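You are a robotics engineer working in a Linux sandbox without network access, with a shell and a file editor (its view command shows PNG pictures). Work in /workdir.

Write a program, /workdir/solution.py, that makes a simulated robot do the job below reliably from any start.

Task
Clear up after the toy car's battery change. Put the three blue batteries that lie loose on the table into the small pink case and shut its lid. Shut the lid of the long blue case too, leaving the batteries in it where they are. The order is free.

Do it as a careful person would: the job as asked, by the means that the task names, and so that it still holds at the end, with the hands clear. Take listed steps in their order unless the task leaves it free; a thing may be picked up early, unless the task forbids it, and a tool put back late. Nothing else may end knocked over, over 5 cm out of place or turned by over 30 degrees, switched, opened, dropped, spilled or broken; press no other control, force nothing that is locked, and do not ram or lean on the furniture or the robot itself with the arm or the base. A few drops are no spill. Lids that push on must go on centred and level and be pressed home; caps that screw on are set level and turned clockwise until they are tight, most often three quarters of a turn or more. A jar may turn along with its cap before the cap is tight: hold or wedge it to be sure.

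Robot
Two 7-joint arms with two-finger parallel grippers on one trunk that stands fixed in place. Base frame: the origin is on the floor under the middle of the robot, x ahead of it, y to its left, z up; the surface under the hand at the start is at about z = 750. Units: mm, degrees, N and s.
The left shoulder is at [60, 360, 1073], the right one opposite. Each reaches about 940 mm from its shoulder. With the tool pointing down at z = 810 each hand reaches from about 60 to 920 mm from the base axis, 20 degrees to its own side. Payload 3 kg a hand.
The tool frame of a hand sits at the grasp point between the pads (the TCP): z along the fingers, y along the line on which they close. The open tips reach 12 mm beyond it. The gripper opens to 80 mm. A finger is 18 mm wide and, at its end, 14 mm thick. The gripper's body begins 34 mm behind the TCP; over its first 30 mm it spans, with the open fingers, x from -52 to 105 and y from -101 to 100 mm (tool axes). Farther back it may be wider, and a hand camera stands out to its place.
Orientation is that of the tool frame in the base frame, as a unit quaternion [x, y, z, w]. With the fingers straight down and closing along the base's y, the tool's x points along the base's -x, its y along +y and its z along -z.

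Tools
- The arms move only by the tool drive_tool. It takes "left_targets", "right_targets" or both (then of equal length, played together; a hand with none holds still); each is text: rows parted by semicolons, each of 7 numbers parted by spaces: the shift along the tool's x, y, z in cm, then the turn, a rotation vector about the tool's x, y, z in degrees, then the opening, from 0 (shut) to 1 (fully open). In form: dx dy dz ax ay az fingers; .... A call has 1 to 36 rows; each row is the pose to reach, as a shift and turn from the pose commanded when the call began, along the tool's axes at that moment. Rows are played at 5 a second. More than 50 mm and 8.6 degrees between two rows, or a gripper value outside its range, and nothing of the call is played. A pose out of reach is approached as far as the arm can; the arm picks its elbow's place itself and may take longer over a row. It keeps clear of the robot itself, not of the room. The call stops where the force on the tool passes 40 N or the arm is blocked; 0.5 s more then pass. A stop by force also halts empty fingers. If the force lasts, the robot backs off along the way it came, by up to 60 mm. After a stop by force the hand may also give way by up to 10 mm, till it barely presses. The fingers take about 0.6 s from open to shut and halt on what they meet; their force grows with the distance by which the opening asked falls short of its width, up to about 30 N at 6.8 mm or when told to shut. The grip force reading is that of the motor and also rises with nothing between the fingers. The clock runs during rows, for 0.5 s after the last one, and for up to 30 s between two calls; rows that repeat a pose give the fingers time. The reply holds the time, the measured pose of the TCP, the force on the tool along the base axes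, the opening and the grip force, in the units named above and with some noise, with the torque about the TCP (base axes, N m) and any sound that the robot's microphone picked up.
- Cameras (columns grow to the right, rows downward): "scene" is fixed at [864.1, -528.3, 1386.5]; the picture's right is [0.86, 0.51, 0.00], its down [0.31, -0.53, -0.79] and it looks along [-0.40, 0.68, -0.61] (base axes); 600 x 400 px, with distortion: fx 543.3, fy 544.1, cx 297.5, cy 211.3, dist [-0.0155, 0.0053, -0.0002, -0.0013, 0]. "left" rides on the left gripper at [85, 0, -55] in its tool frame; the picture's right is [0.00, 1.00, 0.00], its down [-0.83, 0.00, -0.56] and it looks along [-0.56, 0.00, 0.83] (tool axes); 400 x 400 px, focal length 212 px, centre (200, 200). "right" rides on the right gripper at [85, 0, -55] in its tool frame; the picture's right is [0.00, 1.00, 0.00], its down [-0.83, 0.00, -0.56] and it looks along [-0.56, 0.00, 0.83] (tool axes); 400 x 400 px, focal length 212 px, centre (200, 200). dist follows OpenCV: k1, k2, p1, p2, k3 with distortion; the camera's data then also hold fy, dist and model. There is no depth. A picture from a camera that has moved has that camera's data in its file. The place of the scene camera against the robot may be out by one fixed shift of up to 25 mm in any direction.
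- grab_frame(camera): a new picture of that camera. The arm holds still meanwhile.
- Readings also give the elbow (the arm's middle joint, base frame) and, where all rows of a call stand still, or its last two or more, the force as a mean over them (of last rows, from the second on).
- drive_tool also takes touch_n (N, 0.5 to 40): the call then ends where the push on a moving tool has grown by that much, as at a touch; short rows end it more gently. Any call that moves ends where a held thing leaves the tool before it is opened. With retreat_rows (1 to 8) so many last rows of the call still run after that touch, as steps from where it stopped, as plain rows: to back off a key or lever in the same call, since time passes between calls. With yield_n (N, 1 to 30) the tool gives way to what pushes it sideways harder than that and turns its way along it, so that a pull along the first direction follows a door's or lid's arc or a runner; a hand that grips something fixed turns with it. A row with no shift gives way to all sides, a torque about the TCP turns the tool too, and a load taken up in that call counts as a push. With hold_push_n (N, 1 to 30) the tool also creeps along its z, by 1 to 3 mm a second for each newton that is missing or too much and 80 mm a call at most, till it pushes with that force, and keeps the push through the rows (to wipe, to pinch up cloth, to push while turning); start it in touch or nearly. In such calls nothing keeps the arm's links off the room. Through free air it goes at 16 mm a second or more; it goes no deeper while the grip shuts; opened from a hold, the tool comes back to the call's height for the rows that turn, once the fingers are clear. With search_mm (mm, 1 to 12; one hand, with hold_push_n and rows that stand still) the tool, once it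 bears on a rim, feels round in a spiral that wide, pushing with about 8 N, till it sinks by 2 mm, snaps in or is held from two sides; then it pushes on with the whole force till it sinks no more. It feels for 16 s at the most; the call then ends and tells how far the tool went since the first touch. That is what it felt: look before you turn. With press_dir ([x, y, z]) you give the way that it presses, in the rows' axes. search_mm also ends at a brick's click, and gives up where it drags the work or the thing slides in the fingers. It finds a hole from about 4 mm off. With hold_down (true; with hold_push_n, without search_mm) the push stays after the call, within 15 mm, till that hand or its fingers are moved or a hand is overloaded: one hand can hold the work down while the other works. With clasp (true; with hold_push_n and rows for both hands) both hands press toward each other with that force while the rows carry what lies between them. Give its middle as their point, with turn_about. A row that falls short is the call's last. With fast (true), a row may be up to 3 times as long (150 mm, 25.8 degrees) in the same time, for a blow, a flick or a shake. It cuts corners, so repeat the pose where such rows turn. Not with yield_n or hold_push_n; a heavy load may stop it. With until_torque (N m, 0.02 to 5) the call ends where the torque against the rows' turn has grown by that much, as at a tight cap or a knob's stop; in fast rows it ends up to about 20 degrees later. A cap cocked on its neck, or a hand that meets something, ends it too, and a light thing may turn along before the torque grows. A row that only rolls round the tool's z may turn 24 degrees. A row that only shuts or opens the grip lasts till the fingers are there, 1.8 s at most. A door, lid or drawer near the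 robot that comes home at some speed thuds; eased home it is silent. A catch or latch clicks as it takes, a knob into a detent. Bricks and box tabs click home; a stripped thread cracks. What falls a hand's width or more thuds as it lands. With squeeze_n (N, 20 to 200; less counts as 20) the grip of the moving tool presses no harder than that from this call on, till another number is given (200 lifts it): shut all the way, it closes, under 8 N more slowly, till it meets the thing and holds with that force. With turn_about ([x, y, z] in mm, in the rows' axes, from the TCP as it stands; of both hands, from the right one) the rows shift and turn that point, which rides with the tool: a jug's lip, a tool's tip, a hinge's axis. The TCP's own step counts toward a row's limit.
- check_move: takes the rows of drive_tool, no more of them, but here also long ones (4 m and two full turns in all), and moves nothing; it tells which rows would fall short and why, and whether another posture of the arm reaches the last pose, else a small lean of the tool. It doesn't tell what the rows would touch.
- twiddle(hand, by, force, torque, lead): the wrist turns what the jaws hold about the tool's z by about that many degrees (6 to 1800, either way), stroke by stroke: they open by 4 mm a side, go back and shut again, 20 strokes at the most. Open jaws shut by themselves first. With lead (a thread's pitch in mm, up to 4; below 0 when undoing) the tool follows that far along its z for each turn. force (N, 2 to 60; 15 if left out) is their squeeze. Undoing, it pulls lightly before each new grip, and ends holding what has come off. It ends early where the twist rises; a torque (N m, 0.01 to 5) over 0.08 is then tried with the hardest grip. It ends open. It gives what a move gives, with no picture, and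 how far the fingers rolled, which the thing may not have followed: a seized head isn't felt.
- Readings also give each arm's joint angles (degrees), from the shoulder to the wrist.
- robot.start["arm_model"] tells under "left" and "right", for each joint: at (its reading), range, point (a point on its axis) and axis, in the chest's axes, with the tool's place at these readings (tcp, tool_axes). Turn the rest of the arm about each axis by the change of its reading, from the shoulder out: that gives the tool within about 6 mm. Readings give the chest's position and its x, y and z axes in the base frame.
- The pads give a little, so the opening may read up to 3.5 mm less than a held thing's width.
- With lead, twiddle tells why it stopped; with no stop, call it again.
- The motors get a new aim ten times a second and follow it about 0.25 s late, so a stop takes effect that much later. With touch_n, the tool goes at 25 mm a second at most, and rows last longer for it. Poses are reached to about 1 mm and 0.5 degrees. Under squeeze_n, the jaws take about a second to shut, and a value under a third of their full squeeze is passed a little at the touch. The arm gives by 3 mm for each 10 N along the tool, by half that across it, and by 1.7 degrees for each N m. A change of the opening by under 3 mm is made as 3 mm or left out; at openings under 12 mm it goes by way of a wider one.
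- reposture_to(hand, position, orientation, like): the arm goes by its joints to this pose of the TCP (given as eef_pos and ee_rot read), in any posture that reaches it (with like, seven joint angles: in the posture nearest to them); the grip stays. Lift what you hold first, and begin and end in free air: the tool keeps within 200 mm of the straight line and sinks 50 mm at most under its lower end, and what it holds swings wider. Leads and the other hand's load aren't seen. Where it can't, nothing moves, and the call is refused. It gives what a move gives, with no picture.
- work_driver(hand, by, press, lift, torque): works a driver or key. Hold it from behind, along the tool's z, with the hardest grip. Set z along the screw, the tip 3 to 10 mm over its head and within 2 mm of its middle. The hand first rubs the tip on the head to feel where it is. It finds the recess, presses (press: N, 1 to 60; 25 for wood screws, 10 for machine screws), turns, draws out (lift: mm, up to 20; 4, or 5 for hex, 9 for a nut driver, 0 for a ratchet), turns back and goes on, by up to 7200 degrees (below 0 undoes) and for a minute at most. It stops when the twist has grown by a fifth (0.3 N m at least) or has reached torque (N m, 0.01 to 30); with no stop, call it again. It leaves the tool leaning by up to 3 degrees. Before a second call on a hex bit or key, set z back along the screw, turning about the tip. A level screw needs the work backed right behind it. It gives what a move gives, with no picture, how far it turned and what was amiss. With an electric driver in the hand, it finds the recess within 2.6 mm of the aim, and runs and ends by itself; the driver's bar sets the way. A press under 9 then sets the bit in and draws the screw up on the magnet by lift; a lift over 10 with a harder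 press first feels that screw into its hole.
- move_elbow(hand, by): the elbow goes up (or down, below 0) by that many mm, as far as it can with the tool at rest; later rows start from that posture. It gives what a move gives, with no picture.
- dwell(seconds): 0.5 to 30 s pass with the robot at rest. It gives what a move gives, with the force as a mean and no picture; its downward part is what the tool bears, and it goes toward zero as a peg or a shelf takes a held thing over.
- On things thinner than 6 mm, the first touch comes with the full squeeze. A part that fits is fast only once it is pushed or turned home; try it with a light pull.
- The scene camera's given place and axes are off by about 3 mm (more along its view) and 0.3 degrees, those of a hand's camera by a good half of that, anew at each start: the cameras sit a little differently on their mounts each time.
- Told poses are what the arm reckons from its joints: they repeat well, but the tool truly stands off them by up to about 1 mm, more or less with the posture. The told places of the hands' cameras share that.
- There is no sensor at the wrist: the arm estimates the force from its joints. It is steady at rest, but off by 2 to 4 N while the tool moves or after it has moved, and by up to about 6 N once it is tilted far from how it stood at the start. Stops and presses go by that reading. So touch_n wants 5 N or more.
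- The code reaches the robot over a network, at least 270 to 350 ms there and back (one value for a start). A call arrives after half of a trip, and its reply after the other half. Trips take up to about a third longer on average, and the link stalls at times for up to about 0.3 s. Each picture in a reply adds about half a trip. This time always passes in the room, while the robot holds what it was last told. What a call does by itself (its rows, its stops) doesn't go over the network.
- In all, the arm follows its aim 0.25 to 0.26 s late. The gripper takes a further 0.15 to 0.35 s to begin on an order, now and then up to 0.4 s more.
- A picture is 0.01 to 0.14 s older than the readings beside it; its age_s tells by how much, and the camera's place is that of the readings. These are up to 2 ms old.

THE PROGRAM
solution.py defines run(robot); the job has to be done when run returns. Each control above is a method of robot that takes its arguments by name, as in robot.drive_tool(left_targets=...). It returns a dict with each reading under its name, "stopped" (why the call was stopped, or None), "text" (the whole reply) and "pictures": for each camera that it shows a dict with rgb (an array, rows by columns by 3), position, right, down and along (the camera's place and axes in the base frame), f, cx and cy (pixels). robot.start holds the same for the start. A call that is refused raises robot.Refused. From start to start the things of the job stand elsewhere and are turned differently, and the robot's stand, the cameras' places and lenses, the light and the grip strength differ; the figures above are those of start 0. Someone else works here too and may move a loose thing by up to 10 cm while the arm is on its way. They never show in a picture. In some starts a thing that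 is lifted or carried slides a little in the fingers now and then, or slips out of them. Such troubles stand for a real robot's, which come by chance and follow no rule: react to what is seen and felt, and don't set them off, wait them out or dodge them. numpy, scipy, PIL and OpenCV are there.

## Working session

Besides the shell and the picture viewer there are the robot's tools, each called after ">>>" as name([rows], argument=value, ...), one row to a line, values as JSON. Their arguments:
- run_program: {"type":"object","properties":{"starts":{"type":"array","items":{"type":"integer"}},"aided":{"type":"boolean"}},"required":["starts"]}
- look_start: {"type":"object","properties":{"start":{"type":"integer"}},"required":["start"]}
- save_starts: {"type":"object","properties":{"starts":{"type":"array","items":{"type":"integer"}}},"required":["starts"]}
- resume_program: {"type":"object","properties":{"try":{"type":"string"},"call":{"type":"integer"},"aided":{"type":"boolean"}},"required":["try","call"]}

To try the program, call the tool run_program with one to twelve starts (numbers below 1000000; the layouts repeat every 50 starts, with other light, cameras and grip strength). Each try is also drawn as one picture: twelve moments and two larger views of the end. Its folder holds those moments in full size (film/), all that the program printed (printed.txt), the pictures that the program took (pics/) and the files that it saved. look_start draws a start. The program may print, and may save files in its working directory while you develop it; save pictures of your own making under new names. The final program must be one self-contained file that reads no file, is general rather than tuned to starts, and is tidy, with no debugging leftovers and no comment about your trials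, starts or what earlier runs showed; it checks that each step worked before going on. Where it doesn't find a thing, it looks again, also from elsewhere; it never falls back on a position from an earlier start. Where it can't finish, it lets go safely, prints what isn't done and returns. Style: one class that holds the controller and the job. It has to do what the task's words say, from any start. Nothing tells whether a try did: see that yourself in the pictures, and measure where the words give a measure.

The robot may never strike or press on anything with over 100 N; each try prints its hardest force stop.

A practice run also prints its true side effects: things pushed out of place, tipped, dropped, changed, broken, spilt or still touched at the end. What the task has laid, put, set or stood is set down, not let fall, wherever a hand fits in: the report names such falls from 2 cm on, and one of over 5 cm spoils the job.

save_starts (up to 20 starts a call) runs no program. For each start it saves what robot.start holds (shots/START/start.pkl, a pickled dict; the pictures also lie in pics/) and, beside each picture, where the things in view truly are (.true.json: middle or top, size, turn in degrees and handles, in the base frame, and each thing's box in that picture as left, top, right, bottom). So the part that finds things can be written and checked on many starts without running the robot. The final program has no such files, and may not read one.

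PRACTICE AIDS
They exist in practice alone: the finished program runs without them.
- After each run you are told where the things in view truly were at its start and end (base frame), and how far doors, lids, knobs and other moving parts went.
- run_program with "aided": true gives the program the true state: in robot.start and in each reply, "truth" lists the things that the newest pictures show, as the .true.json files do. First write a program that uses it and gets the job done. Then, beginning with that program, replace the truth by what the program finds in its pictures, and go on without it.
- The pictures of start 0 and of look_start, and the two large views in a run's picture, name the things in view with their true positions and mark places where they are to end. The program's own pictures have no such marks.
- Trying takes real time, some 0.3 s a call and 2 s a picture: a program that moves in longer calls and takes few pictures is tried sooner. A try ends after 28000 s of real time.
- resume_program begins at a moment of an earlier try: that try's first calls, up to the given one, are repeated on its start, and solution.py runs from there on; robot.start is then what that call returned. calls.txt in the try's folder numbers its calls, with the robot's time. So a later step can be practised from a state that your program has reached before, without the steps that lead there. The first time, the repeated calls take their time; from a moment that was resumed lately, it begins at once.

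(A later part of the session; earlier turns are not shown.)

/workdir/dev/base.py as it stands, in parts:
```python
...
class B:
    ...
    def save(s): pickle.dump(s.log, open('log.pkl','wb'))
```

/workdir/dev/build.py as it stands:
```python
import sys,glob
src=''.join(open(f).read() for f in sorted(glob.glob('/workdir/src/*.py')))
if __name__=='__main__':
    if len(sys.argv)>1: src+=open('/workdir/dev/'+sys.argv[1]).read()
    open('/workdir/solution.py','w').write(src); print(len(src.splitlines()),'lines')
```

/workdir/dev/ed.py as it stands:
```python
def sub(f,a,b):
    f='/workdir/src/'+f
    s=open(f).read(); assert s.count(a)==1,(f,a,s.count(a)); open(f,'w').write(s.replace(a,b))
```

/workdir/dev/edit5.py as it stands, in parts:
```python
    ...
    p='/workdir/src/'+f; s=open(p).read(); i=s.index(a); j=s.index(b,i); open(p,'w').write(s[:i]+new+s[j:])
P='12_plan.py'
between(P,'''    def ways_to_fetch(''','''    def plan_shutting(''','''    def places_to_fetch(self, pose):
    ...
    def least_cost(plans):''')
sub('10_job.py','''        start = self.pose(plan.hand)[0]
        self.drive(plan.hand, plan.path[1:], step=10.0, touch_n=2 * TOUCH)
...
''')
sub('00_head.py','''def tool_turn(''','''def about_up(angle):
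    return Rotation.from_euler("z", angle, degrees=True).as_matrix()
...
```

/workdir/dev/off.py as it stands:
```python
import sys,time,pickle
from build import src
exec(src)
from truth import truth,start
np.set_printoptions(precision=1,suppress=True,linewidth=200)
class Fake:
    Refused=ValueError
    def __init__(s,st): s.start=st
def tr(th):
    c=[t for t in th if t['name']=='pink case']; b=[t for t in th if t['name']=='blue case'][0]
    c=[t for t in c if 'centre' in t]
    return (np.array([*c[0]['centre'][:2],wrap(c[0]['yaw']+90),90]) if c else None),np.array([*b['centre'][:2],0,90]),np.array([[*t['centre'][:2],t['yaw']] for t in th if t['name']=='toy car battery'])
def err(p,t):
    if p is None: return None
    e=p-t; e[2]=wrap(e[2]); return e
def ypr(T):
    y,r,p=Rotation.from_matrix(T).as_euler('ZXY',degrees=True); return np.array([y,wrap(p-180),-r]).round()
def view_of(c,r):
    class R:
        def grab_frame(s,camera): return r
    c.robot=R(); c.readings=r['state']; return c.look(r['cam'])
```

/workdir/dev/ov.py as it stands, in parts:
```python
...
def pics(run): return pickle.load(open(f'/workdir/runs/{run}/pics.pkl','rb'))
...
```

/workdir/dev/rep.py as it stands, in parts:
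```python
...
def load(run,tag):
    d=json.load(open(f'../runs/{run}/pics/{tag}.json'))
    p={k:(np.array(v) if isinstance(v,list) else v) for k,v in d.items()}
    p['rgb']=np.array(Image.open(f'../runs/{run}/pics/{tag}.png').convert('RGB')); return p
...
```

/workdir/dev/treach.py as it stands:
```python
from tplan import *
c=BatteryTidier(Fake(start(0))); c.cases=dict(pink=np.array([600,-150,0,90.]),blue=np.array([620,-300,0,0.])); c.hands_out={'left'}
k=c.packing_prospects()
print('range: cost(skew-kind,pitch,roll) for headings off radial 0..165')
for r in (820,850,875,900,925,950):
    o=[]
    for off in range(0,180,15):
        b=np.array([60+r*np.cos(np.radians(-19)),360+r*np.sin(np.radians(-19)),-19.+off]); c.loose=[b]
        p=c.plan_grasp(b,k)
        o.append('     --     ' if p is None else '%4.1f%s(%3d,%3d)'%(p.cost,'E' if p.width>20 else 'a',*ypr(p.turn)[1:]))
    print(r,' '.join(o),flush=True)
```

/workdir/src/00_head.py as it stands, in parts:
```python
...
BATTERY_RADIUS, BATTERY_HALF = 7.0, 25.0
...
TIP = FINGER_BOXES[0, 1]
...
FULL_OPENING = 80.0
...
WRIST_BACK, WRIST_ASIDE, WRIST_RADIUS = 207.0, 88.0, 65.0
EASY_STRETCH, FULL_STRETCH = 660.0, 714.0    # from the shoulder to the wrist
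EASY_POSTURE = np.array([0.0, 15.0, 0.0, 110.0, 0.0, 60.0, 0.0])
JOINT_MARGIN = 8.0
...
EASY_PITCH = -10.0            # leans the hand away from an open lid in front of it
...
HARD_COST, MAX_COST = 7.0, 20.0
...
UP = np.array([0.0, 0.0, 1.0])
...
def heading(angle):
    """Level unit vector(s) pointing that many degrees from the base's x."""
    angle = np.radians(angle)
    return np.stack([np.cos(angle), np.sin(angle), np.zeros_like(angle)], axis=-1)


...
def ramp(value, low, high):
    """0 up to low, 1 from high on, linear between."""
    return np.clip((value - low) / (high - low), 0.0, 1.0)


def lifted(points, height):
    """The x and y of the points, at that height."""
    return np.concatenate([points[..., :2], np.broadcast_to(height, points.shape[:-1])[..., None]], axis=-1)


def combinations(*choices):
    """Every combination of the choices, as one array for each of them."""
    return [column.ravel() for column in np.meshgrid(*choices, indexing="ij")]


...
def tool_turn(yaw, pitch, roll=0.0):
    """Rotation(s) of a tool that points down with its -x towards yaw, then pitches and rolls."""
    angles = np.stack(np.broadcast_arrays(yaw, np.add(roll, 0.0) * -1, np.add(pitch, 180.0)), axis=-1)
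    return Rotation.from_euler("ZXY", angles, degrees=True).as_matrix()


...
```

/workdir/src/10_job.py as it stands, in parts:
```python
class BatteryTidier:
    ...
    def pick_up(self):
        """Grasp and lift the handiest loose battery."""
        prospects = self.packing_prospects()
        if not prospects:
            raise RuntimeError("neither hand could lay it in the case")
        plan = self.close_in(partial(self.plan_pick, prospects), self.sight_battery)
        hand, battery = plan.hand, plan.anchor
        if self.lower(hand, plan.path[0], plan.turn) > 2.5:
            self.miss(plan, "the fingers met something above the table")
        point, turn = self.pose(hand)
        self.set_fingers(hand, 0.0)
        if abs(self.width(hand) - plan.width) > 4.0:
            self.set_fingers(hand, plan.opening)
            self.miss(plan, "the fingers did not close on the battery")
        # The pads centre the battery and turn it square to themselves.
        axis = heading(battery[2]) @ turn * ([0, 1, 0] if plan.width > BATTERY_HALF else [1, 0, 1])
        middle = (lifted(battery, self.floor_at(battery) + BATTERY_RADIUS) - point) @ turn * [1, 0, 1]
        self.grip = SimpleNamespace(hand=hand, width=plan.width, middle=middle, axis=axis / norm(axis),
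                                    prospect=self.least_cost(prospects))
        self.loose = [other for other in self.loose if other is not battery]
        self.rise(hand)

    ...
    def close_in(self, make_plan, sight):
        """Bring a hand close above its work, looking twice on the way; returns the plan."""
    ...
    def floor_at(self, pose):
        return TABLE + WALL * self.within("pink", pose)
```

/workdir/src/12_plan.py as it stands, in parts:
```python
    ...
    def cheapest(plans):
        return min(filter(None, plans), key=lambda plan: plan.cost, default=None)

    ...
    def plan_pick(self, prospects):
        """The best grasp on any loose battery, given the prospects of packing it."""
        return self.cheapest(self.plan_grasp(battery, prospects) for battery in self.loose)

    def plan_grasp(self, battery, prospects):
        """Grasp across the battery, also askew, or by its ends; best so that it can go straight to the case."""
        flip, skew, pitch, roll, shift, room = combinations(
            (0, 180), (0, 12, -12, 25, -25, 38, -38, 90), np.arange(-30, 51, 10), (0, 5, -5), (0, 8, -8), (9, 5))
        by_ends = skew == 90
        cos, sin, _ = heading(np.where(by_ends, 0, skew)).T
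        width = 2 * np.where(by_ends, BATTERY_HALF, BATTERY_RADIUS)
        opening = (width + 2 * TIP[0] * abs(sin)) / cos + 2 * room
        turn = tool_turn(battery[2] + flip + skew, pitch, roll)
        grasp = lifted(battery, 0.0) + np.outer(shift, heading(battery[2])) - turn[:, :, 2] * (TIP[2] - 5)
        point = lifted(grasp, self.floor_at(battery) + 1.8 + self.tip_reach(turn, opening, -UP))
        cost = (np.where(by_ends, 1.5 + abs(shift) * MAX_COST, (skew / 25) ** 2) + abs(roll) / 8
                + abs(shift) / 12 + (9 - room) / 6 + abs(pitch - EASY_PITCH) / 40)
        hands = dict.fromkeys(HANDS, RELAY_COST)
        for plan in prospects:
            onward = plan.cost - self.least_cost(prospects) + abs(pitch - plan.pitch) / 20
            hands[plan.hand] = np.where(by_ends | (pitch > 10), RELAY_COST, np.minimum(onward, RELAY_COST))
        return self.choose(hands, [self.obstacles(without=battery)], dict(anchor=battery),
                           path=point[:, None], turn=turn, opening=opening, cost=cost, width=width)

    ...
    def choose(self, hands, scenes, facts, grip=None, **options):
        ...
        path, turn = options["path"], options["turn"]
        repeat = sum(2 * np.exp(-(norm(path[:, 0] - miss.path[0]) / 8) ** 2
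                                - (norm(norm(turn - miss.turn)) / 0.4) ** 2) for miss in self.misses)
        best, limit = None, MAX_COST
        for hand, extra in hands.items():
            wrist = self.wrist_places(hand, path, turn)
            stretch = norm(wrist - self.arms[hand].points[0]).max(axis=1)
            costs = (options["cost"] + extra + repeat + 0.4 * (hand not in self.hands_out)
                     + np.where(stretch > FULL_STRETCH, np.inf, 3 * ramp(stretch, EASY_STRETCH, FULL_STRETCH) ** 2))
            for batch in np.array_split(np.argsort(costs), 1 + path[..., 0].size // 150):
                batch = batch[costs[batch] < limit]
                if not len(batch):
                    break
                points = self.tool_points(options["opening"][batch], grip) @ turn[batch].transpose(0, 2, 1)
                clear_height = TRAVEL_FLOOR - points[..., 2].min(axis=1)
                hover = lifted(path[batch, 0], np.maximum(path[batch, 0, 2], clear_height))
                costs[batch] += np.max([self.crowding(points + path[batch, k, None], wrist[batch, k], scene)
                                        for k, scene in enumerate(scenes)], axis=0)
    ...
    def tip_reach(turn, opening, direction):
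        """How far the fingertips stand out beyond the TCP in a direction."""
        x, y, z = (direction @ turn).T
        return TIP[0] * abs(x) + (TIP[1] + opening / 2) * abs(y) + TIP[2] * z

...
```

```bash
cd /workdir; awk '/== put down battery 1/{f=1} /== pick up battery 2/{f=0} f' runs/024_start49/log.txt | cut -c1-200; cat > solution.py <<'E'
def run(robot):
    s = robot.start
    print({k: v for k, v in s.items() if k.startswith(("right_", "stopped", "heard"))})
E
```

```text
== put down battery 1
  PLAN right [ 718.9 -152.   769.6] [ 718.9 -152.   769.6] [ -4. -20.  -0.] cost 1.5 open 14 drop 0.0 pink cpu 0.5
  travel right [ 718.9 -152.   937.6] [ -4. -20.  -0.] [ 22.3  26.2  -4.5 108.9 -12.6  27.1  33.4]
#33 repos r 80.4 [718.9, -151.9, 937.3] [ -4. -20.  -0.] F [0.3, 3.0, 0.8] w 12.9 J [ 22  26  -5 109 -12  27  33]  
#34 pic11 right
    grip [0.2 0.  9.1] -> [-0.8  0.   7.5] tilt 12 true [-1.9  0.3  9.5] 4
    refit pink [ 725.4 -171.5   -4.8   90. ] true [ 724. -171.   -5.   90.] match 0.80
    loose [904.2  63.   57. ] [771.2 196.3 225.6] packed true [907  65 757  55   0] [ 772  199  757 -136    0] [ 724 -152  929  176    4]
#35 drive r 86.9 [719.8, -151.4, 835.1] [ -5. -20.   0.] F [-0.2, -0.8, 1.1] w 12.9 J [ 24  38  -7 108 -14  17  37]  
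#36 pic12 right
    grip [-0.8  0.   7.5] -> [-0.8  0.   7.5] tilt 12 true [-1.8 -0.1 10.3] 4
    refit pink [ 725.1 -171.2   -4.8   90. ] true [ 724. -171.   -5.   90.] match 0.77
    loose [904.2  63.   57. ] [771.2 196.3 225.6] packed true [907  65 757  55   0] [ 772  199  757 -136    0] [ 725 -152  826  175    4]
#37 drive r 92.2 [719.8, -150.5, 769.8] [ -5. -20.   0.] F [-0.4, -0.1, 2.8] w 12.9 J [ 25  46  -8 104 -14  12  38] stopped in row 12 (right hand): the force on the tool changed by as much as was aske
#38 drive r 93.6 [720.0, -150.5, 771.7] [ -5. -20.   0.] F [-0.4, 0.2, -1.0] w 12.9 J [ 25  46  -8 104 -14  12  38]  
#39 drive r 95.2 [720.0, -150.5, 771.7] [ -5. -20.   0.] F [0.1, -0.5, -0.5] w 18.9 J [ 24  46  -8 105 -14  12  38]  
#40 drive r 98.1 [720.1, -151.4, 937.5] [ -5. -20.   0.] F [-0.5, 2.3, -2.0] w 18.9 J [ 23  26  -5 108 -12  27  33]  
#41 pic13 right
    refit pink [ 725.7 -171.4   -4.9   90. ] true [ 724. -171.   -5.   90.] match 0.79
    loose [904.2  63.   57. ] [771.2 196.3 225.6] packed [ 724.9 -150.7  176.5] true [907  65 757  55   0] [ 772  199  757 -136    0] [ 725 -151  761  175    7]
```

>>> resume_program(try="022_start49", call=37)

```text
start 49: the program ran to its end; ended at 90 s after 0 calls; force stops 0; side effects: old cell is still touched; picture: runs/025_start49/film.png
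truly, at the start (base frame, mm): toy car battery middle [907.0, 65.0, 757.0], turned 55.0 degrees; pink case top [724.0, -171.0, 754.0], turned -95.0 degrees; toy car battery middle [772.0, 199.0, 757.0], turned -136.0 degrees; toy car battery middle [653.0, 108.0, 757.0], turned -88.0 degrees; pink case lid middle [774.0, -175.0, 818.0], turned to 90.0 degrees (shut 0.0, open 95.0); blue case lid middle [663.0, -300.0, 808.0], turned to 90.0 degrees (shut 0.0, open 95.0); new battery middle [600.0, -234.0, 761.0], turned -88.0 degrees; blue case middle [620.0, -300.0, 760.0], turned -90.0 degrees; new battery middle [616.0, -236.0, 761.0], turned -91.0 degrees; new battery middle [633.0, -242.0, 761.0], turned 94.0 degrees; pink case middle [724.0, -171.0, 761.0], turned -95.0 degrees; plush bee middle [817.0, 317.0, 778.0]; remote control middle [712.0, 440.0, 763.0], turned -86.0 degrees
truly, at the end (base frame, mm): toy car battery middle [907.0, 65.0, 757.0], turned 55.0 degrees; pink case top [724.0, -171.0, 754.0], turned -95.0 degrees; toy car battery middle [772.0, 199.0, 757.0], turned -136.0 degrees; toy car battery middle [732.0, -152.0, 779.0], turned 175.0 degrees; pink case lid middle [774.0, -175.0, 818.0], turned to 90.0 degrees (shut 0.0, open 95.0); blue case lid middle [620.0, -300.0, 775.0], turned to -0.0 degrees (shut 0.0, open 95.0); pink case middle [724.0, -171.0, 761.0], turned -95.0 degrees; new battery middle [633.0, -242.0, 761.0], turned 94.0 degrees; new battery middle [616.0, -236.0, 761.0], turned -91.0 degrees; new battery middle [600.0, -234.0, 761.0], turned -88.0 degrees; blue case middle [620.0, -300.0, 760.0], turned -90.0 degrees; rear wheel pair middle [894.0, -422.0, 764.0], turned to -0.0 degrees (shut 0.0, open 360.0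); radio car middle [949.0, -422.0, 778.0], turned -90.0 degrees; front wheel pair middle [1006.0, -422.0, 764.0], turned to -0.0 degrees (shut 0.0, open 360.0)
truly, parts that move: pink case lid turns from 0 (shut) to 95 (open) degrees: 90 at the start, 90 to 90 on the way, 90 at the end; blue case lid turns from 0 (shut) to 95 (open) degrees: 90 at the start, -0 to 90 on the way, -0 at the end; front wheel pair turns from 0 (shut) to 360 (open) degrees: -0 at the start, -0 to -0 on the way, -0 at the end; rear wheel pair turns from 0 (shut) to 360 (open) degrees: -0 at the start, -0 to -0 on the way, -0 at the end
{'stopped': "stopped in row 5 (right hand): the force on the tool changed by as much as was asked; the commanded pose now lies on the row's line, as far along as the tool got", 'right_eef_pos': [721.0, -151.0, 791.2], 'right_ee_rot': [0.043, 0.984, -0.008, 0.174], 'right_force': [-0.5, 0.7, 0.2], 'right_ft_torque': [-0.07, 0.05, 0.01], 'right_grip_width': 12.3, 'right_finger_force': 44.4, 'right_joint angles': [24.3, 43.5, -7.5, 105.4, -13.6, 13.5, 37.5], 'right_elbow': [317.1, -255.9, 1245.8], 'stopped in row 5 (right hand)': "the force on the tool changed by as much as was asked; the commanded pose now lies on the row's line, as far along as the tool got"}
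```

```bash
cd /workdir/dev; cat ed.py; cat > edit6.py <<'E'
from ed import sub
sub('12_plan.py','''        flip, skew, pitch, roll, shift, room = combinations(
            (0, 180), (0, 12, -12, 25, -25, 38, -38, 90), np.arange(-30, 51, 10), (0, 5, -5), (0, 8, -8), (9, 5))
        by_ends = skew == 90
        cos, sin, _ = heading(np.where(by_ends, 0, skew)).T
        width = 2 * np.where(by_ends, BATTERY_HALF, BATTERY_RADIUS)
        opening = (width + 2 * TIP[0] * abs(sin)) / cos + 2 * room
        turn = tool_turn(battery[2] + flip + skew, pitch, roll)
        grasp = lifted(battery, 0.0) + np.outer(shift, heading(battery[2])) - turn[:, :, 2] * (TIP[2] - 5)
        point = lifted(grasp, self.floor_at(battery) + 1.8 + self.tip_reach(turn, opening, -UP))
        cost = (np.where(by_ends, 1.5 + abs(shift) * MAX_COST, (skew / 25) ** 2) + abs(roll) / 8
                + abs(shift) / 12 + (9 - room) / 6 + abs(pitch - EASY_PITCH) / 40)
''','''        side, skew, pitch, roll, shift, room = combinations(
            (0, 90, 180, 270), (0, 12, -12, 25, -25, 38, -38), (*range(-30, 41, 10), 45, 50), (0, 5, -5),
            (0, 0.3, -0.3, 0.6, -0.6), (9, 5))
        by_ends = side % 180 == 90
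        cos, sin, _ = heading(skew).T
        width, reach = np.where(by_ends, [[2 * BATTERY_HALF], [BATTERY_RADIUS]], [[2 * BATTERY_RADIUS], [BATTERY_HALF]])
        opening = (width + 2 * TIP[0] * abs(sin)) / cos + 2 * room
        turn = tool_turn(battery[2] + side + skew, pitch, roll)
        grasp = lifted(battery, 0.0) + (shift * reach)[:, None] * heading(battery[2] + side)
        point = lifted(grasp - turn[:, :, 2] * (TIP[2] - 5),
                       self.floor_at(battery) + 1.8 + self.tip_reach(turn, opening, -UP))
        cost = (1.5 * by_ends + (skew / np.where(by_ends, 12, 25)) ** 2 + abs(roll) / 8 + 7 * shift ** 2
                + (9 - room) / 6 + abs(pitch - EASY_PITCH) / 40 + MAX_COST * (opening > FULL_OPENING))
''')
sub('12_plan.py','''                     + np.where(stretch > FULL_STRETCH, np.inf, 3 * ramp(stretch, EASY_STRETCH, FULL_STRETCH) ** 2))
''','''                     + np.interp(stretch, STRETCHES, STRETCH_COSTS, right=np.inf))
''')
sub('00_head.py','''EASY_STRETCH, FULL_STRETCH = 660.0, 714.0    # from the shoulder to the wrist
''','''STRETCHES = (660.0, 680.0, 700.0, 713.0, 718.5)   # from the shoulder to the wrist; at the last the arm is straight
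STRETCH_COSTS = (0.0, 0.4, 1.6, 3.0, 6.0)
''')
E
python edit6.py; sed -i 's/for r in (820,850,875,900,925,950)/for r in (820,850,875,885,892,897,902,908)/; s/range(0,180,15)/range(0,105,10)/' treach.py; OMP_NUM_THREADS=1 python treach.py;  OMP_NUM_THREADS=1 python tplan.py 49 6
```

```text
def sub(f,a,b):
    f='/workdir/src/'+f
    s=open(f).read(); assert s.count(a)==1,(f,a,s.count(a)); open(f,'w').write(s.replace(a,b))
range: cost(skew-kind,pitch,roll) for headings off radial 0..165
820  0.8a(-20,  0)  0.9a(-20,  0)  1.1a(-20,  0)  1.3a(-20,  0)  1.5a(-20,  0)  1.9a(-20,  0)  2.3a(-20,  5)  2.7a(-20,  5)  3.3a(-20,  5)  3.9a(-20,  5)  3.3a(-20, -5)
850  2.8a(-20,  0)  2.9a(-20,  0)  3.2a(-20,  0)  3.5a(-20,  0)  3.8a(-20,  5)  4.3a(-20,  5)  4.9a(-20,  5)  5.6a(-30,  5)  6.6a(-30,  5)  6.1E( 40,  0)  6.3E( 40,  0)
875  5.3a(-30,  0)  5.4a(-30,  5)  5.6a(-30,  5)  5.9a(-30,  5)  6.5a(-30,  5)  7.2a(-30,  5)  8.3a(-30,  5)  9.3E( 40,  0)  8.6E( 40,  0)  7.6E( 40,  0)  7.8E( 40,  0)
885  7.0a( 40,  0)  7.2a(-30,  5)  7.5a( 40,  0)  7.9a( 40,  0)  8.7a( 40,  0)  9.3a( 45,  0) 10.3a( 45, -5) 10.4E( 40,  5)  9.7E( 40,  0)  8.9E( 40,  0)  9.1E( 40,  0)
892  7.9a( 40,  0)  8.2a( 40,  0)  8.4a( 40,  0)  8.9a( 45,  0)  9.6a( 45,  0) 10.4a( 45, -5) 11.6a( 45, -5) 11.2E( 45,  5) 10.6E( 45,  5) 10.2E( 45,  0) 10.2E( 45, -5)
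897  8.7a( 45,  0)  8.9a( 45,  0)  9.1a( 45,  0)  9.7a( 45, -5) 10.5a( 45, -5) 11.9a( 45, -5) 13.4a( 50, -5) 13.3E( 45,  5) 12.6E( 45,  5) 12.3E( 45,  5) 12.3E( 45, -5)
902 10.2a( 40,  0) 10.4a( 40,  0) 10.7a( 45,  0) 11.3a( 45,  0) 12.3a( 45, -5) 13.9a( 45, -5) 16.1a( 50, -5) 16.9E( 45,  5) 16.0E( 45,  5) 15.9E( 45,  5) 15.9E( 45, -5)
908 11.8a( 45,  0) 12.1a( 45, -5) 12.6a( 45, -5) 13.9a( 45, -5) 15.3a( 45, -5) 17.7a( 50, -5)      --           --           --           --           --     
49 Br(0,0)0.3 |gr(-20,0)0.4 pr(-20,0)1.5 |gl(-10,0)3.5 pl(-30,0)3.8 |AXl(45,5)13.1 STAGEl(0,0)0.1 |gr(-20,0)1.0 pr(-20,0)1.9 |Pr(0,0)0.6 t9
6 Br(0,0)0.3 |gl(-20,0)1.0 pl(-20,0)1.6 |gl(-10,0)0.6 pl(-20,0)1.5 |AXl(45,-5)11.1 STAGEl(0,0)0.1 |gl(-20,0)0.6 pl(-20,0)1.6 |Pl(-10,0)0.8 t35
```

```bash
cd /workdir/dev; cat > edit7.py <<'E'
from ed import sub
sub('12_plan.py','''        cost = (1.5 * by_ends + (skew / np.where(by_ends, 12, 25)) ** 2 + abs(roll) / 8 + 7 * shift ** 2
                + (9 - room) / 6 + abs(pitch - EASY_PITCH) / 40 + MAX_COST * (opening > FULL_OPENING))
''','''        cost = (np.where(by_ends, 1.5 + (skew / 12) ** 4, (skew / 25) ** 2) + abs(roll) / 8 + 7 * shift ** 2
                + (9 - room) / 6 + abs(pitch - EASY_PITCH) / 40)
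''')
sub('12_plan.py','''"""Grasp across the battery, also askew, or by its ends; best so that it can go straight to the case."""''',
'''"""Grasp a battery across or by its ends, also askew or off its middle; best fit to go straight to the case."""''')
sub('10_job.py','''        """The best grasp on any loose battery, given the prospects of packing it."""''' if 0 else '''        plan = self.close_in(partial(self.plan_pick, prospects), self.sight_battery)
''','''        plan = self.close_in(partial(self.plan_pick, prospects), self.sight_battery)
''')
sub('12_plan.py','''        """The best grasp on any loose battery, given the prospects of packing it."""
        return self.cheapest(self.plan_grasp(battery, prospects) for battery in self.loose)
''','''        """The best grasp on any loose battery, given the prospects of packing it; with none, they are sought anew."""
        plan = self.cheapest(self.plan_grasp(battery, prospects) for battery in self.loose)
        if plan is None:
            self.loose = []
        return plan
''')
E
python edit7.py; (OMP_NUM_THREADS=1 python tplan.py $(seq 0 2 48) > a.txt &  OMP_NUM_THREADS=1 python tplan.py $(seq 1 2 49) > b.txt; wait); sort -n a.txt b.txt | grep -E 'FAIL|LOOP|STAGE|AX|FETCH' | cut -c1-230; sort -n a.txt b.txt | awk '{print $NF}' | tr '\n' ' '
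```

```text
3 Br(0,0)0.3 |gr(-20,0)0.7 pr(-25,0)2.7 |gr(-20,0)0.7 pr(-25,0)1.9 |AXl(-10,0)5.0 STAGEl(0,0)0.1 |gr(-20,0)1.3 pr(-25,0)2.0 |Pl(0,0)0.7 t18
6 Br(0,0)0.3 |gl(-20,0)1.0 pl(-20,0)1.6 |gl(-10,0)0.6 pl(-20,0)1.5 |AXl(45,-5)11.1 STAGEl(0,0)0.1 |gl(-20,0)0.6 pl(-20,0)1.6 |Pl(-10,0)0.8 t28
8 Br(0,0)0.3 FETCHLl(15,0)2.4[-189   -9   -9] |gr(-20,0)0.8 pr(-20,0)1.6 |gr(-10,0)0.8 pr(-20,0)1.5 |gl(-20,5)5.7 pl(-20,0)2.7 |Pl(0,0)0.3 RETl(15,0)1.2 t16
49 Br(0,0)0.3 |gr(-20,0)0.4 pr(-20,0)1.5 |gl(-10,0)3.5 pl(-30,0)3.8 |AXl(45,5)13.1 STAGEl(0,0)0.1 |gr(-20,0)1.0 pr(-20,0)1.9 |Pr(0,0)0.6 t11
t9 t10 t16 t18 t8 t22 t28 t8 t16 t20 t8 t11 t7 t32 t13 t11 t39 t31 t58 t11 t5 t10 t12 t14 t30 t46 t8 t12 t31 t8 t11 Traceback (most recent call last):
  File "/workdir/dev/tplan.py", line 42, in <module>
    for s in map(int,sys.argv[1:]) if sys.argv[1:] else lay: print(s,sim(*lay[s])[1],flush=True)
                                                                          ~~~^^^
KeyError: 12
```

```bash
cd /workdir/dev; grep -n "sought anew" ../src/12_plan.py; python - <<'E'
import pickle
L=pickle.load(open('lay.pkl','rb')); print('missing',[s for s in range(50) if s not in L])
open('rest.txt','w').write(' '.join(str(s) for s in sorted(L) if s%2==0 and s>12))
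E
(OMP_NUM_THREADS=1 python tplan.py $(cat rest.txt) > c.txt &  OMP_NUM_THREADS=1 python -m cProfile -s cumtime tplan.py 6 | head -22 | cut -c1-150; wait); grep -E 'FAIL|LOOP|STAGE|AX|FETCH' c.txt | cut -c1-230; awk '{print $1":"$NF}' c.txt | tr '\n' ' '; wc -l b.txt
```

```text
18:        """The best grasp on any loose battery, given the prospects of packing it; with none, they are sought anew."""
missing [12]
6 Br(0,0)0.3 |gl(-20,0)1.0 pl(-20,0)1.6 |gl(-10,0)0.6 pl(-20,0)1.5 |AXl(45,-5)11.1 STAGEl(0,0)0.1 |gl(-20,0)0.6 pl(-20,0)1.6 |Pl(-10,0)0.8 t31
         7693172 function calls (7674586 primitive calls) in 31.617 seconds

   Ordered by: cumulative time

   ncalls  tottime  percall  cumtime  percall filename:lineno(function)
    530/1    0.037    0.000   31.618   31.618 {built-in method builtins.exec}
        1    0.000    0.000   31.618   31.618 tplan.py:1(<module>)
        1    0.001    0.001   30.820   30.820 tplan.py:3(sim)
       20    0.255    0.013   29.684    1.484 <string>:544(plan_laying)
       20    0.002    0.000   29.646    1.482 <string>:506(plan_packing)
        8    0.002    0.000   27.678    3.460 <string>:458(packing_prospects)
       34    1.483    0.044   27.303    0.803 <string>:650(choose)
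     2322    3.131    0.001   18.555    0.008 <string>:771(crowding)
        5    0.002    0.000   13.858    2.772 <string>:201(hard_to_reach)
    51472    4.775    0.000    7.809    0.000 <string>:747(gap)
     2323    5.660    0.002    6.732    0.003 <string>:753(clutter_gap)
      318    0.680    0.002    5.325    0.017 <string>:834(postures)
    12940    1.419    0.000    2.689    0.000 <string>:814(forward)
    92039    0.579    0.000    2.228    0.000 <string>:79(norm)
       72    0.005    0.000    2.040    0.028 __init__.py:1(<module>)
        4    0.000    0.000    2.035    0.509 <string>:501(plan_delivery)
14 Br(0,0)0.3 |gr(-20,0)0.7 pr(-15,18)6.4 |gl(-10,0)3.4 STAGEl(-10,0)0.2 |gr(-10,0)0.8 pr(-15,18)5.7 |gl(-10,-5)4.7 pl(-5,12)7.2 |Pl(-10,0)0.9 t71
18 Br(0,0)0.3 FETCHLr(-15,0)2.5[-160  -39   -9] |gr(-20,0)0.7 pr(-20,0)1.6 |gr(-20,0)0.7 pr(-20,0)1.0 |gr(-20,0)2.3 pr(-20,0)2.1 |Pr(0,0)0.3 RETr(15,0)1.0 t28
24 Br(0,0)0.3 FETCHLl(0,0)1.5[-126   59    0] |gl(-10,0)0.3 pl(-15,0)2.1 |gl(-10,0)0.5 pl(-15,0)1.5 |AXl(-10,0)4.6 STAGEl(0,0)0.3 |gl(-10,0)0.6 pl(-15,0)2.1 |Pl(0,0)0.3 RETl(-15,0)1.0 t28
26 Br(0,0)0.8 |gr(-10,0)0.3 pr(-15,0)4.2 |gl(-10,0)3.5 STAGEl(-10,0)0.2 |gr(-10,0)0.8 pr(-15,0)3.3 |gl(40,0)5.5 STAGEl(40,0)0.2 |gr(-20,0)0.8 pr(-20,0)3.2 |Pr(0,0)0.3 t46
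32 Br(0,0)0.3 FETCHLr(-30,0)3.7[-189   13    0] |gr(-20,0)0.4 pr(-20,0)1.6 |gr(-10,0)0.4 pr(-15,0)1.9 |gr(-20,0)0.9 pr(-15,0)2.4 |Pr(0,0)0.3 RETr(15,0)1.5 t30
40 Br(0,0)0.3 FETCHLr(-30,0)3.4[-208   52   -9] |gr(-10,0)1.6 pr(-15,0)2.4 |gl(-10,0)2.8 pl(-10,0)3.6 |gl(40,0)6.2 STAGEl(40,0)0.6 |gr(-20,0)0.9 pr(-20,0)1.6 |Pr(0,0)0.3 RETr(30,0)2.0 t36
14:t71 16:t15 18:t28 20:t13 22:t18 24:t28 26:t46 28:t23 30:t16 32:t30 34:t10 36:t18 38:t16 40:t36 42:t18 44:t16 46:t15 48:t15 25 b.txt
```

```bash
cd /workdir/dev; python build.py tail.py; sed -n 15,48p ../src/12_plan.py
```

```text
1352 lines
        return min((plan.cost for plan in plans if plan), default=MAX_COST)

    def plan_pick(self, prospects):
        """The best grasp on any loose battery, given the prospects of packing it; with none, they are sought anew."""
        plan = self.cheapest(self.plan_grasp(battery, prospects) for battery in self.loose)
        if plan is None:
            self.loose = []
        return plan

    def plan_grasp(self, battery, prospects):
        """Grasp a battery across or by its ends, also askew or off its middle; best fit to go straight to the case."""
        side, skew, pitch, roll, shift, room = combinations(
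            (0, 90, 180, 270), (0, 12, -12, 25, -25, 38, -38), (*range(-30, 41, 10), 45, 50), (0, 5, -5),
            (0, 0.3, -0.3, 0.6, -0.6), (9, 5))
        by_ends = side % 180 == 90
        cos, sin, _ = heading(skew).T
        width, reach = np.where(by_ends, [[2 * BATTERY_HALF], [BATTERY_RADIUS]], [[2 * BATTERY_RADIUS], [BATTERY_HALF]])
        opening = (width + 2 * TIP[0] * abs(sin)) / cos + 2 * room
        turn = tool_turn(battery[2] + side + skew, pitch, roll)
        grasp = lifted(battery, 0.0) + (shift * reach)[:, None] * heading(battery[2] + side)
        point = lifted(grasp - turn[:, :, 2] * (TIP[2] - 5),
                       self.floor_at(battery) + 1.8 + self.tip_reach(turn, opening, -UP))
        cost = (np.where(by_ends, 1.5 + (skew / 12) ** 4, (skew / 25) ** 2) + abs(roll) / 8 + 7 * shift ** 2
                + (9 - room) / 6 + abs(pitch - EASY_PITCH) / 40)
        hands = dict.fromkeys(HANDS, RELAY_COST)
        for plan in prospects:
            onward = plan.cost - self.least_cost(prospects) + abs(pitch - plan.pitch) / 20
            hands[plan.hand] = np.where(by_ends | (pitch > 10), RELAY_COST, np.minimum(onward, RELAY_COST))
        return self.choose(hands, [self.obstacles(without=battery)], dict(anchor=battery),
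                           path=point[:, None], turn=turn, opening=opening, cost=cost, width=width)

    def plan_delivery(self):
        """Pack the held battery, or set it down first where a better grip on it would pay."""
        plan = self.plan_packing(self.grip)
```

>>> run_program(starts=[49,6], aided=true)

```text
start 49: the program ran to its end; ended at 311 s after 165 calls; force stops 0; side effects: none; picture: runs/026_start49/film.png
truly, at the start (base frame, mm): toy car battery middle [907.0, 65.0, 757.0], turned 55.0 degrees; pink case top [724.0, -171.0, 754.0], turned -95.0 degrees; toy car battery middle [772.0, 199.0, 757.0], turned -136.0 degrees; toy car battery middle [653.0, 108.0, 757.0], turned -88.0 degrees; pink case lid middle [774.0, -175.0, 818.0], turned to 90.0 degrees (shut 0.0, open 95.0); blue case lid middle [663.0, -300.0, 808.0], turned to 90.0 degrees (shut 0.0, open 95.0); new battery middle [600.0, -234.0, 761.0], turned -88.0 degrees; blue case middle [620.0, -300.0, 760.0], turned -90.0 degrees; new battery middle [616.0, -236.0, 761.0], turned -91.0 degrees; new battery middle [633.0, -242.0, 761.0], turned 94.0 degrees; pink case middle [724.0, -171.0, 761.0], turned -95.0 degrees; plush bee middle [817.0, 317.0, 778.0]; remote control middle [712.0, 440.0, 763.0], turned -86.0 degrees
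truly, at the end (base frame, mm): toy car battery middle [907.0, 65.0, 757.0], turned 55.0 degrees; pink case top [725.0, -169.0, 754.0], turned -95.0 degrees; toy car battery middle [721.0, -164.0, 761.0], turned -10.0 degrees; toy car battery middle [740.0, -130.0, 761.0], turned 160.0 degrees; pink case lid middle [775.0, -173.0, 818.0], turned to 90.1 degrees (shut 0.0, open 95.0); blue case lid middle [619.0, -300.0, 775.0], turned to -0.0 degrees (shut 0.0, open 95.0)
truly, parts that move: pink case lid turns from 0 (shut) to 95 (open) degrees: 90 at the start, 90 to 90.1 on the way, 90.1 at the end; blue case lid turns from 0 (shut) to 95 (open) degrees: 90 at the start, -0 to 90 on the way, -0 at the end; forward button slides from 0 (shut) to 2 (open) mm: -0 at the start, -0 to -0 on the way, -0 at the end; rear wheel pair turns from 0 (shut) to 360 (open) degrees: -0 at the start, -0 to -0 on the way, -0 at the end; front wheel pair turns from 0 (shut) to 360 (open) degrees: -0 at the start, -0 to -0 on the way, -0 at the end; test button slides from 0 (shut) to 3 (open) mm: -0 at the start, -0 to -0 on the way, -0 at the end; clear case lid turns from 0 (shut) to 95 (open) degrees: -0 at the start, -0 to -0 on the way, -0 at the end; reverse button slides from 0 (shut) to 2 (open) mm: -0 at the start, -0 to -0 on the way, -0 at the end
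Could not pick up battery 2: the fingers met something above the table
Could not pick up battery 3: things are not where they were last seen
Could not pick up battery 3: things are not where they were last seen
Could not pick up battery 3: things are not where they were last seen
Could not pick up battery 3: things are not where they were last seen
Could not pick up battery 3: things are not where they were last seen
Not done: the pink case is not shut; only 2 of 3 batteries were seen in the pink case

start 6: the program ran to its end; ended at 323 s after 159 calls; force stops 0; side effects: none; picture: runs/026_start6/film.png
truly, at the start (base frame, mm): toy car battery middle [808.0, 203.0, 757.0], turned 37.0 degrees; pink case top [738.0, 94.0, 754.0], turned -171.0 degrees; toy car battery middle [937.0, 217.0, 757.0], turned -65.0 degrees; toy car battery middle [545.0, 41.0, 757.0], turned -81.0 degrees; pink case lid middle [746.0, 45.0, 818.0], turned to 90.0 degrees (shut 0.0, open 95.0); blue case lid middle [713.0, -200.0, 808.0], turned to 90.0 degrees (shut 0.0, open 95.0); new battery middle [650.0, -134.0, 761.0], turned -88.0 degrees; new battery middle [666.0, -136.0, 761.0], turned -91.0 degrees; new battery middle [683.0, -142.0, 761.0], turned 94.0 degrees; blue case middle [670.0, -200.0, 760.0], turned -90.0 degrees; pink case middle [738.0, 94.0, 761.0], turned -171.0 degrees
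truly, at the end (base frame, mm): toy car battery middle [746.0, 95.0, 761.0], turned -80.0 degrees; pink case top [738.0, 94.0, 754.0], turned -171.0 degrees; toy car battery middle [937.0, 217.0, 757.0], turned -65.0 degrees; toy car battery middle [782.0, 100.0, 761.0], turned -85.0 degrees; pink case lid middle [746.0, 45.0, 818.0], turned to 90.0 degrees (shut 0.0, open 95.0); blue case lid middle [669.0, -200.0, 775.0], turned to -0.0 degrees (shut 0.0, open 95.0)
truly, parts that move: pink case lid turns from 0 (shut) to 95 (open) degrees: 90 at the start, 90 to 90 on the way, 90 at the end; blue case lid turns from 0 (shut) to 95 (open) degrees: 90 at the start, -0 to 90 on the way, -0 at the end; reverse button slides from 0 (shut) to 2 (open) mm: -0 at the start, -0 to -0 on the way, -0 at the end; forward button slides from 0 (shut) to 2 (open) mm: -0 at the start, -0 to -0 on the way, -0 at the end; rear wheel pair turns from 0 (shut) to 360 (open) degrees: -0 at the start, -0 to -0 on the way, -0 at the end; front wheel pair turns from 0 (shut) to 360 (open) degrees: -0 at the start, -0 to -0 on the way, -0 at the end; test button slides from 0 (shut) to 3 (open) mm: -0 at the start, -0 to -0 on the way, -0 at the end; clear case lid turns from 0 (shut) to 95 (open) degrees: -0 at the start, -0 to -0 on the way, -0 at the end
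Could not pick up battery 3: things are not where they were last seen
Could not pick up battery 3: things are not where they were last seen
Could not pick up battery 3: things are not where they were last seen
Could not pick up battery 3: things are not where they were last seen
Could not pick up battery 3: things are not where they were last seen
Not done: the pink case is not shut; only 2 of 3 batteries were seen in the pink case
```

```bash
cd /workdir; awk '/== pick up battery 2/{f=1} /== put down battery 2/{f=0} f' runs/026_start49/log.txt | cut -c1-210; echo; awk '/== pick up battery 3/{f=1} f' runs/026_start49/log.txt | head -14 | cut -c1-230; echo; awk '/== pick up battery 3/{f=1} f' runs/026_start6/log.txt | head -14 | cut -c1-230
```

```text
== pick up battery 2
  PLAN left [771.3 196.1 765.2] [771.3 196.1 765.2] [ 45. -10.  -0.] cost 3.5 open 32 drop 0.0  cpu 0.1
  travel left [771.3 196.1 935.4] [ 45. -10.  -0.] [16.3 37.4 -2.1 85.8 -9.3 52.1 65.1]
#42 repos r 101.5 [379.7, -450.2, 1119.9] [ 0. -0.  0.] F [2.0, 1.6, 0.6] w 18.3 J [-15 -41  -1 149   0  72 -16]  
#43 repos l 105.1 [771.2, 195.9, 934.9] [ 45. -10.  -0.] F [-2.4, -0.1, 1.1] w 80.1 J [17 38 -3 86 -8 52 64]  
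#44 pic14 left
    loose [771.7 197.8 225.4] [905.   62.8  54. ] packed [ 732.2 -152.7  175.9] true [907  65 757  55   0] [ 772  199  757 -136    0] [ 732 -152  761  175    2]
#45 drive l 111.8 [771.2, 197.4, 830.1] [ 46. -10.   0.] F [-3.3, -2.2, 2.6] w 31.8 J [18 47 -4 86 -9 42 67]  
#46 pic15 left
    loose [905.   62.8  54. ] [771.8 198.  224.7] packed [ 732.2 -152.7  175.9] true [907  65 757  55   0] [ 772  199  757 -136    0] [ 732 -152  761  175    2]
#47 drive l 114.9 [771.3, 197.5, 804.1] [ 44. -10.  -0.] F [-2.5, -1.9, -0.5] w 31.8 J [18 50 -4 85 -9 40 66] stopped in row 4 (left hand): the force on the tool changed by as much as was asked; the c 
#48 drive l 117.6 [771.1, 197.1, 935.7] [ 44. -10.  -0.] F [-1.0, -1.2, -0.6] w 31.8 J [18 37 -4 86 -8 52 64]  
!! pick up battery 2 RuntimeError('the fingers met something above the table')
== pick up battery 2
  PLAN left [771.8 198.  763.8] [771.8 198.  763.8] [-135.    0.   -0.] cost 3.4 open 32 drop 0.0  cpu 0.1
  travel left [771.8 198.  934. ] [-135.    0.   -0.] [  12.8   40.4   -0.    79.4    0.    60.2 -122.5]
#49 repos l 124.9 [771.5, 198.1, 934.2] [-135.    0.   -0.] F [-1.1, 0.9, 0.2] w 31.8 J [  10   40    3   79   -3   60 -121]  
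#50 pic16 left
    loose [772.3 199.4 223.7] [906.3  64.5  54.1] packed [ 732.2 -152.7  175.9] true [907  65 757  55   0] [ 772  199  757 -136    0] [ 732 -152  761  175    2]
#51 drive l 131.4 [772.4, 198.9, 828.9] [-136.    0.   -0.] F [-1.4, 0.4, 0.6] w 31.8 J [  11   49    2   80   -2   50 -122]  
#52 pic17 left
    loose [906.3  64.5  54.1] [772.3 199.6 223.6] packed [ 732.2 -152.7  175.9] true [907  65 757  55   0] [ 772  199  757 -136    0] [ 732 -152  761  175    2]
#53 drive l 136.5 [772.5, 199.9, 763.5] [-136.   -0.    0.] F [-2.1, 0.7, 1.1] w 31.8 J [  11   57    2   77   -2   47 -122]  
#54 drive l 138.3 [772.5, 199.9, 763.5] [-136.   -0.    0.] F [-2.0, 0.7, 1.0] w 12.9 J [  11   57    2   77   -2   46 -122]  
#55 drive l 141.4 [772.0, 200.5, 935.7] [-136.   -0.    0.] F [-1.6, 2.0, 0.3] w 12.9 J [  11   40    2   79   -2   61 -123]  

== pick up battery 3
  PLAN left [899.9  67.3 771. ] [899.9  67.3 771. ] [156.  45.   5.] cost 12.8 open 73 drop 0.0  cpu 0.1
  travel left [899.9  67.3 941.2] [156.  45.   5.] [  19.3   59.1   -0.3   64.    -0.3   11.8 -186.4]
#65 repos l 174.9 [899.2, 67.2, 941.4] [156.  45.   5.] F [-3.9, -0.8, -0.3] w 18.9 J [  17   59    3   64   -7   12 -182]  
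#66 pic21 left
    loose packed [ 719.3 -164.7  350.7] [ 739.1 -130.7  160.3] true [907  65 757  55   0] [ 721 -164  761  -10    7] [ 740 -130  761  160   46]
  travel left [ 869.   78. 1010.] [160.  34.   0.] [  19.    46.9    0.3   69.4    0.6   29.7 -181.3]
#67 repos l 177.3 [868.9, 78.6, 1008.7] [160.  34.   0.] F [-4.1, 0.4, -0.2] w 18.9 J [  17   47    3   70   -3   29 -180]  
#68 pic22 left
    loose [906.8  63.6  54.9] packed [ 719.3 -164.7  350.7] [ 739.1 -130.7  160.3] true [907  65 757  55   0] [ 721 -164  761  -10    7] [ 740 -130  761  160   46]
  PLAN left [900.7  67.3 770.8] [900.7  67.3 770.8] [145.  45.   5.] cost 13.2 open 68 drop 0.0  cpu 0.1
  travel left [900.7  67.3 941. ] [145.  45.   5.] [   7.6   61.    18.    62.7   -6.8   14.  -201. ]
#69 repos l 179.6 [900.2, 67.5, 941.3] [145.  45.   5.] F [-2.7, -1.9, 0.8] w 18.9 J [   6   61   20   63  -10   14 -199]  
#70 pic23 left

== pick up battery 3
  PLAN left [932.4 217.2 771. ] [932.4 217.2 771. ] [-165.   45.   -5.] cost 11.2 open 73 drop 0.0  cpu 0.1
  travel left [932.4 217.2 941.2] [-165.   45.   -5.] [  18.    58.8  -14.1   63.7  -18.5   17.2 -132.4]
#59 repos l 160.7 [932.4, 217.2, 941.0] [-165.   45.   -5.] F [-0.4, 0.8, 0.2] w 19.0 J [  17   59  -12   63  -22   18 -130]  
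#60 pic19 left
    loose packed [745.3  96.9 280.3] [781.7 101.8 275.4] true [746  95 761 -80   8] [937 217 757 -65   0] [782 100 761 -85 106]
  travel left [ 897.7  218.  1010. ] [180.  34.  -0.] [  12.3   45.4   -3.2   71.8   -7.4   29.6 -163.9]
#61 repos l 163.1 [897.6, 218.6, 1009.4] [-180.   34.    0.] F [0.6, 0.0, 0.7] w 19.0 J [  11   45   -1   72  -10   29 -162]  
#62 pic20 left
    loose [937.  218.6 295.5] packed [745.3  96.9 280.3] [781.7 101.8 275.4] true [746  95 761 -80   8] [937 217 757 -65   0] [782 100 761 -85 106]
  PLAN left [932.1 217.8 771. ] [932.1 217.8 771. ] [-166.   45.   -5.] cost 11.1 open 73 drop 0.0  cpu 0.1
  travel left [932.1 217.8 941.2] [-166.   45.   -5.] [  17.7   58.6  -13.6   64.2  -17.6   16.3 -134.4]
#63 repos l 165.5 [932.5, 217.9, 941.8] [-166.   45.   -5.] F [-0.3, 1.9, 1.7] w 19.0 J [  19   59  -15   64  -14   17 -136]  
#64 pic21 left
```

```bash
cd /workdir; python - <<'E'
import pickle,numpy as np
from PIL import Image
a=pickle.load(open('runs/026_start49/pics.pkl','rb')); b=pickle.load(open('runs/026_start6/pics.pkl','rb'))
Image.fromarray(np.hstack([a[21]['pictures']['left']['rgb'],b[19]['pictures']['left']['rgb']])).save('dev/m1.png')
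E
```

```text
(no output)
```

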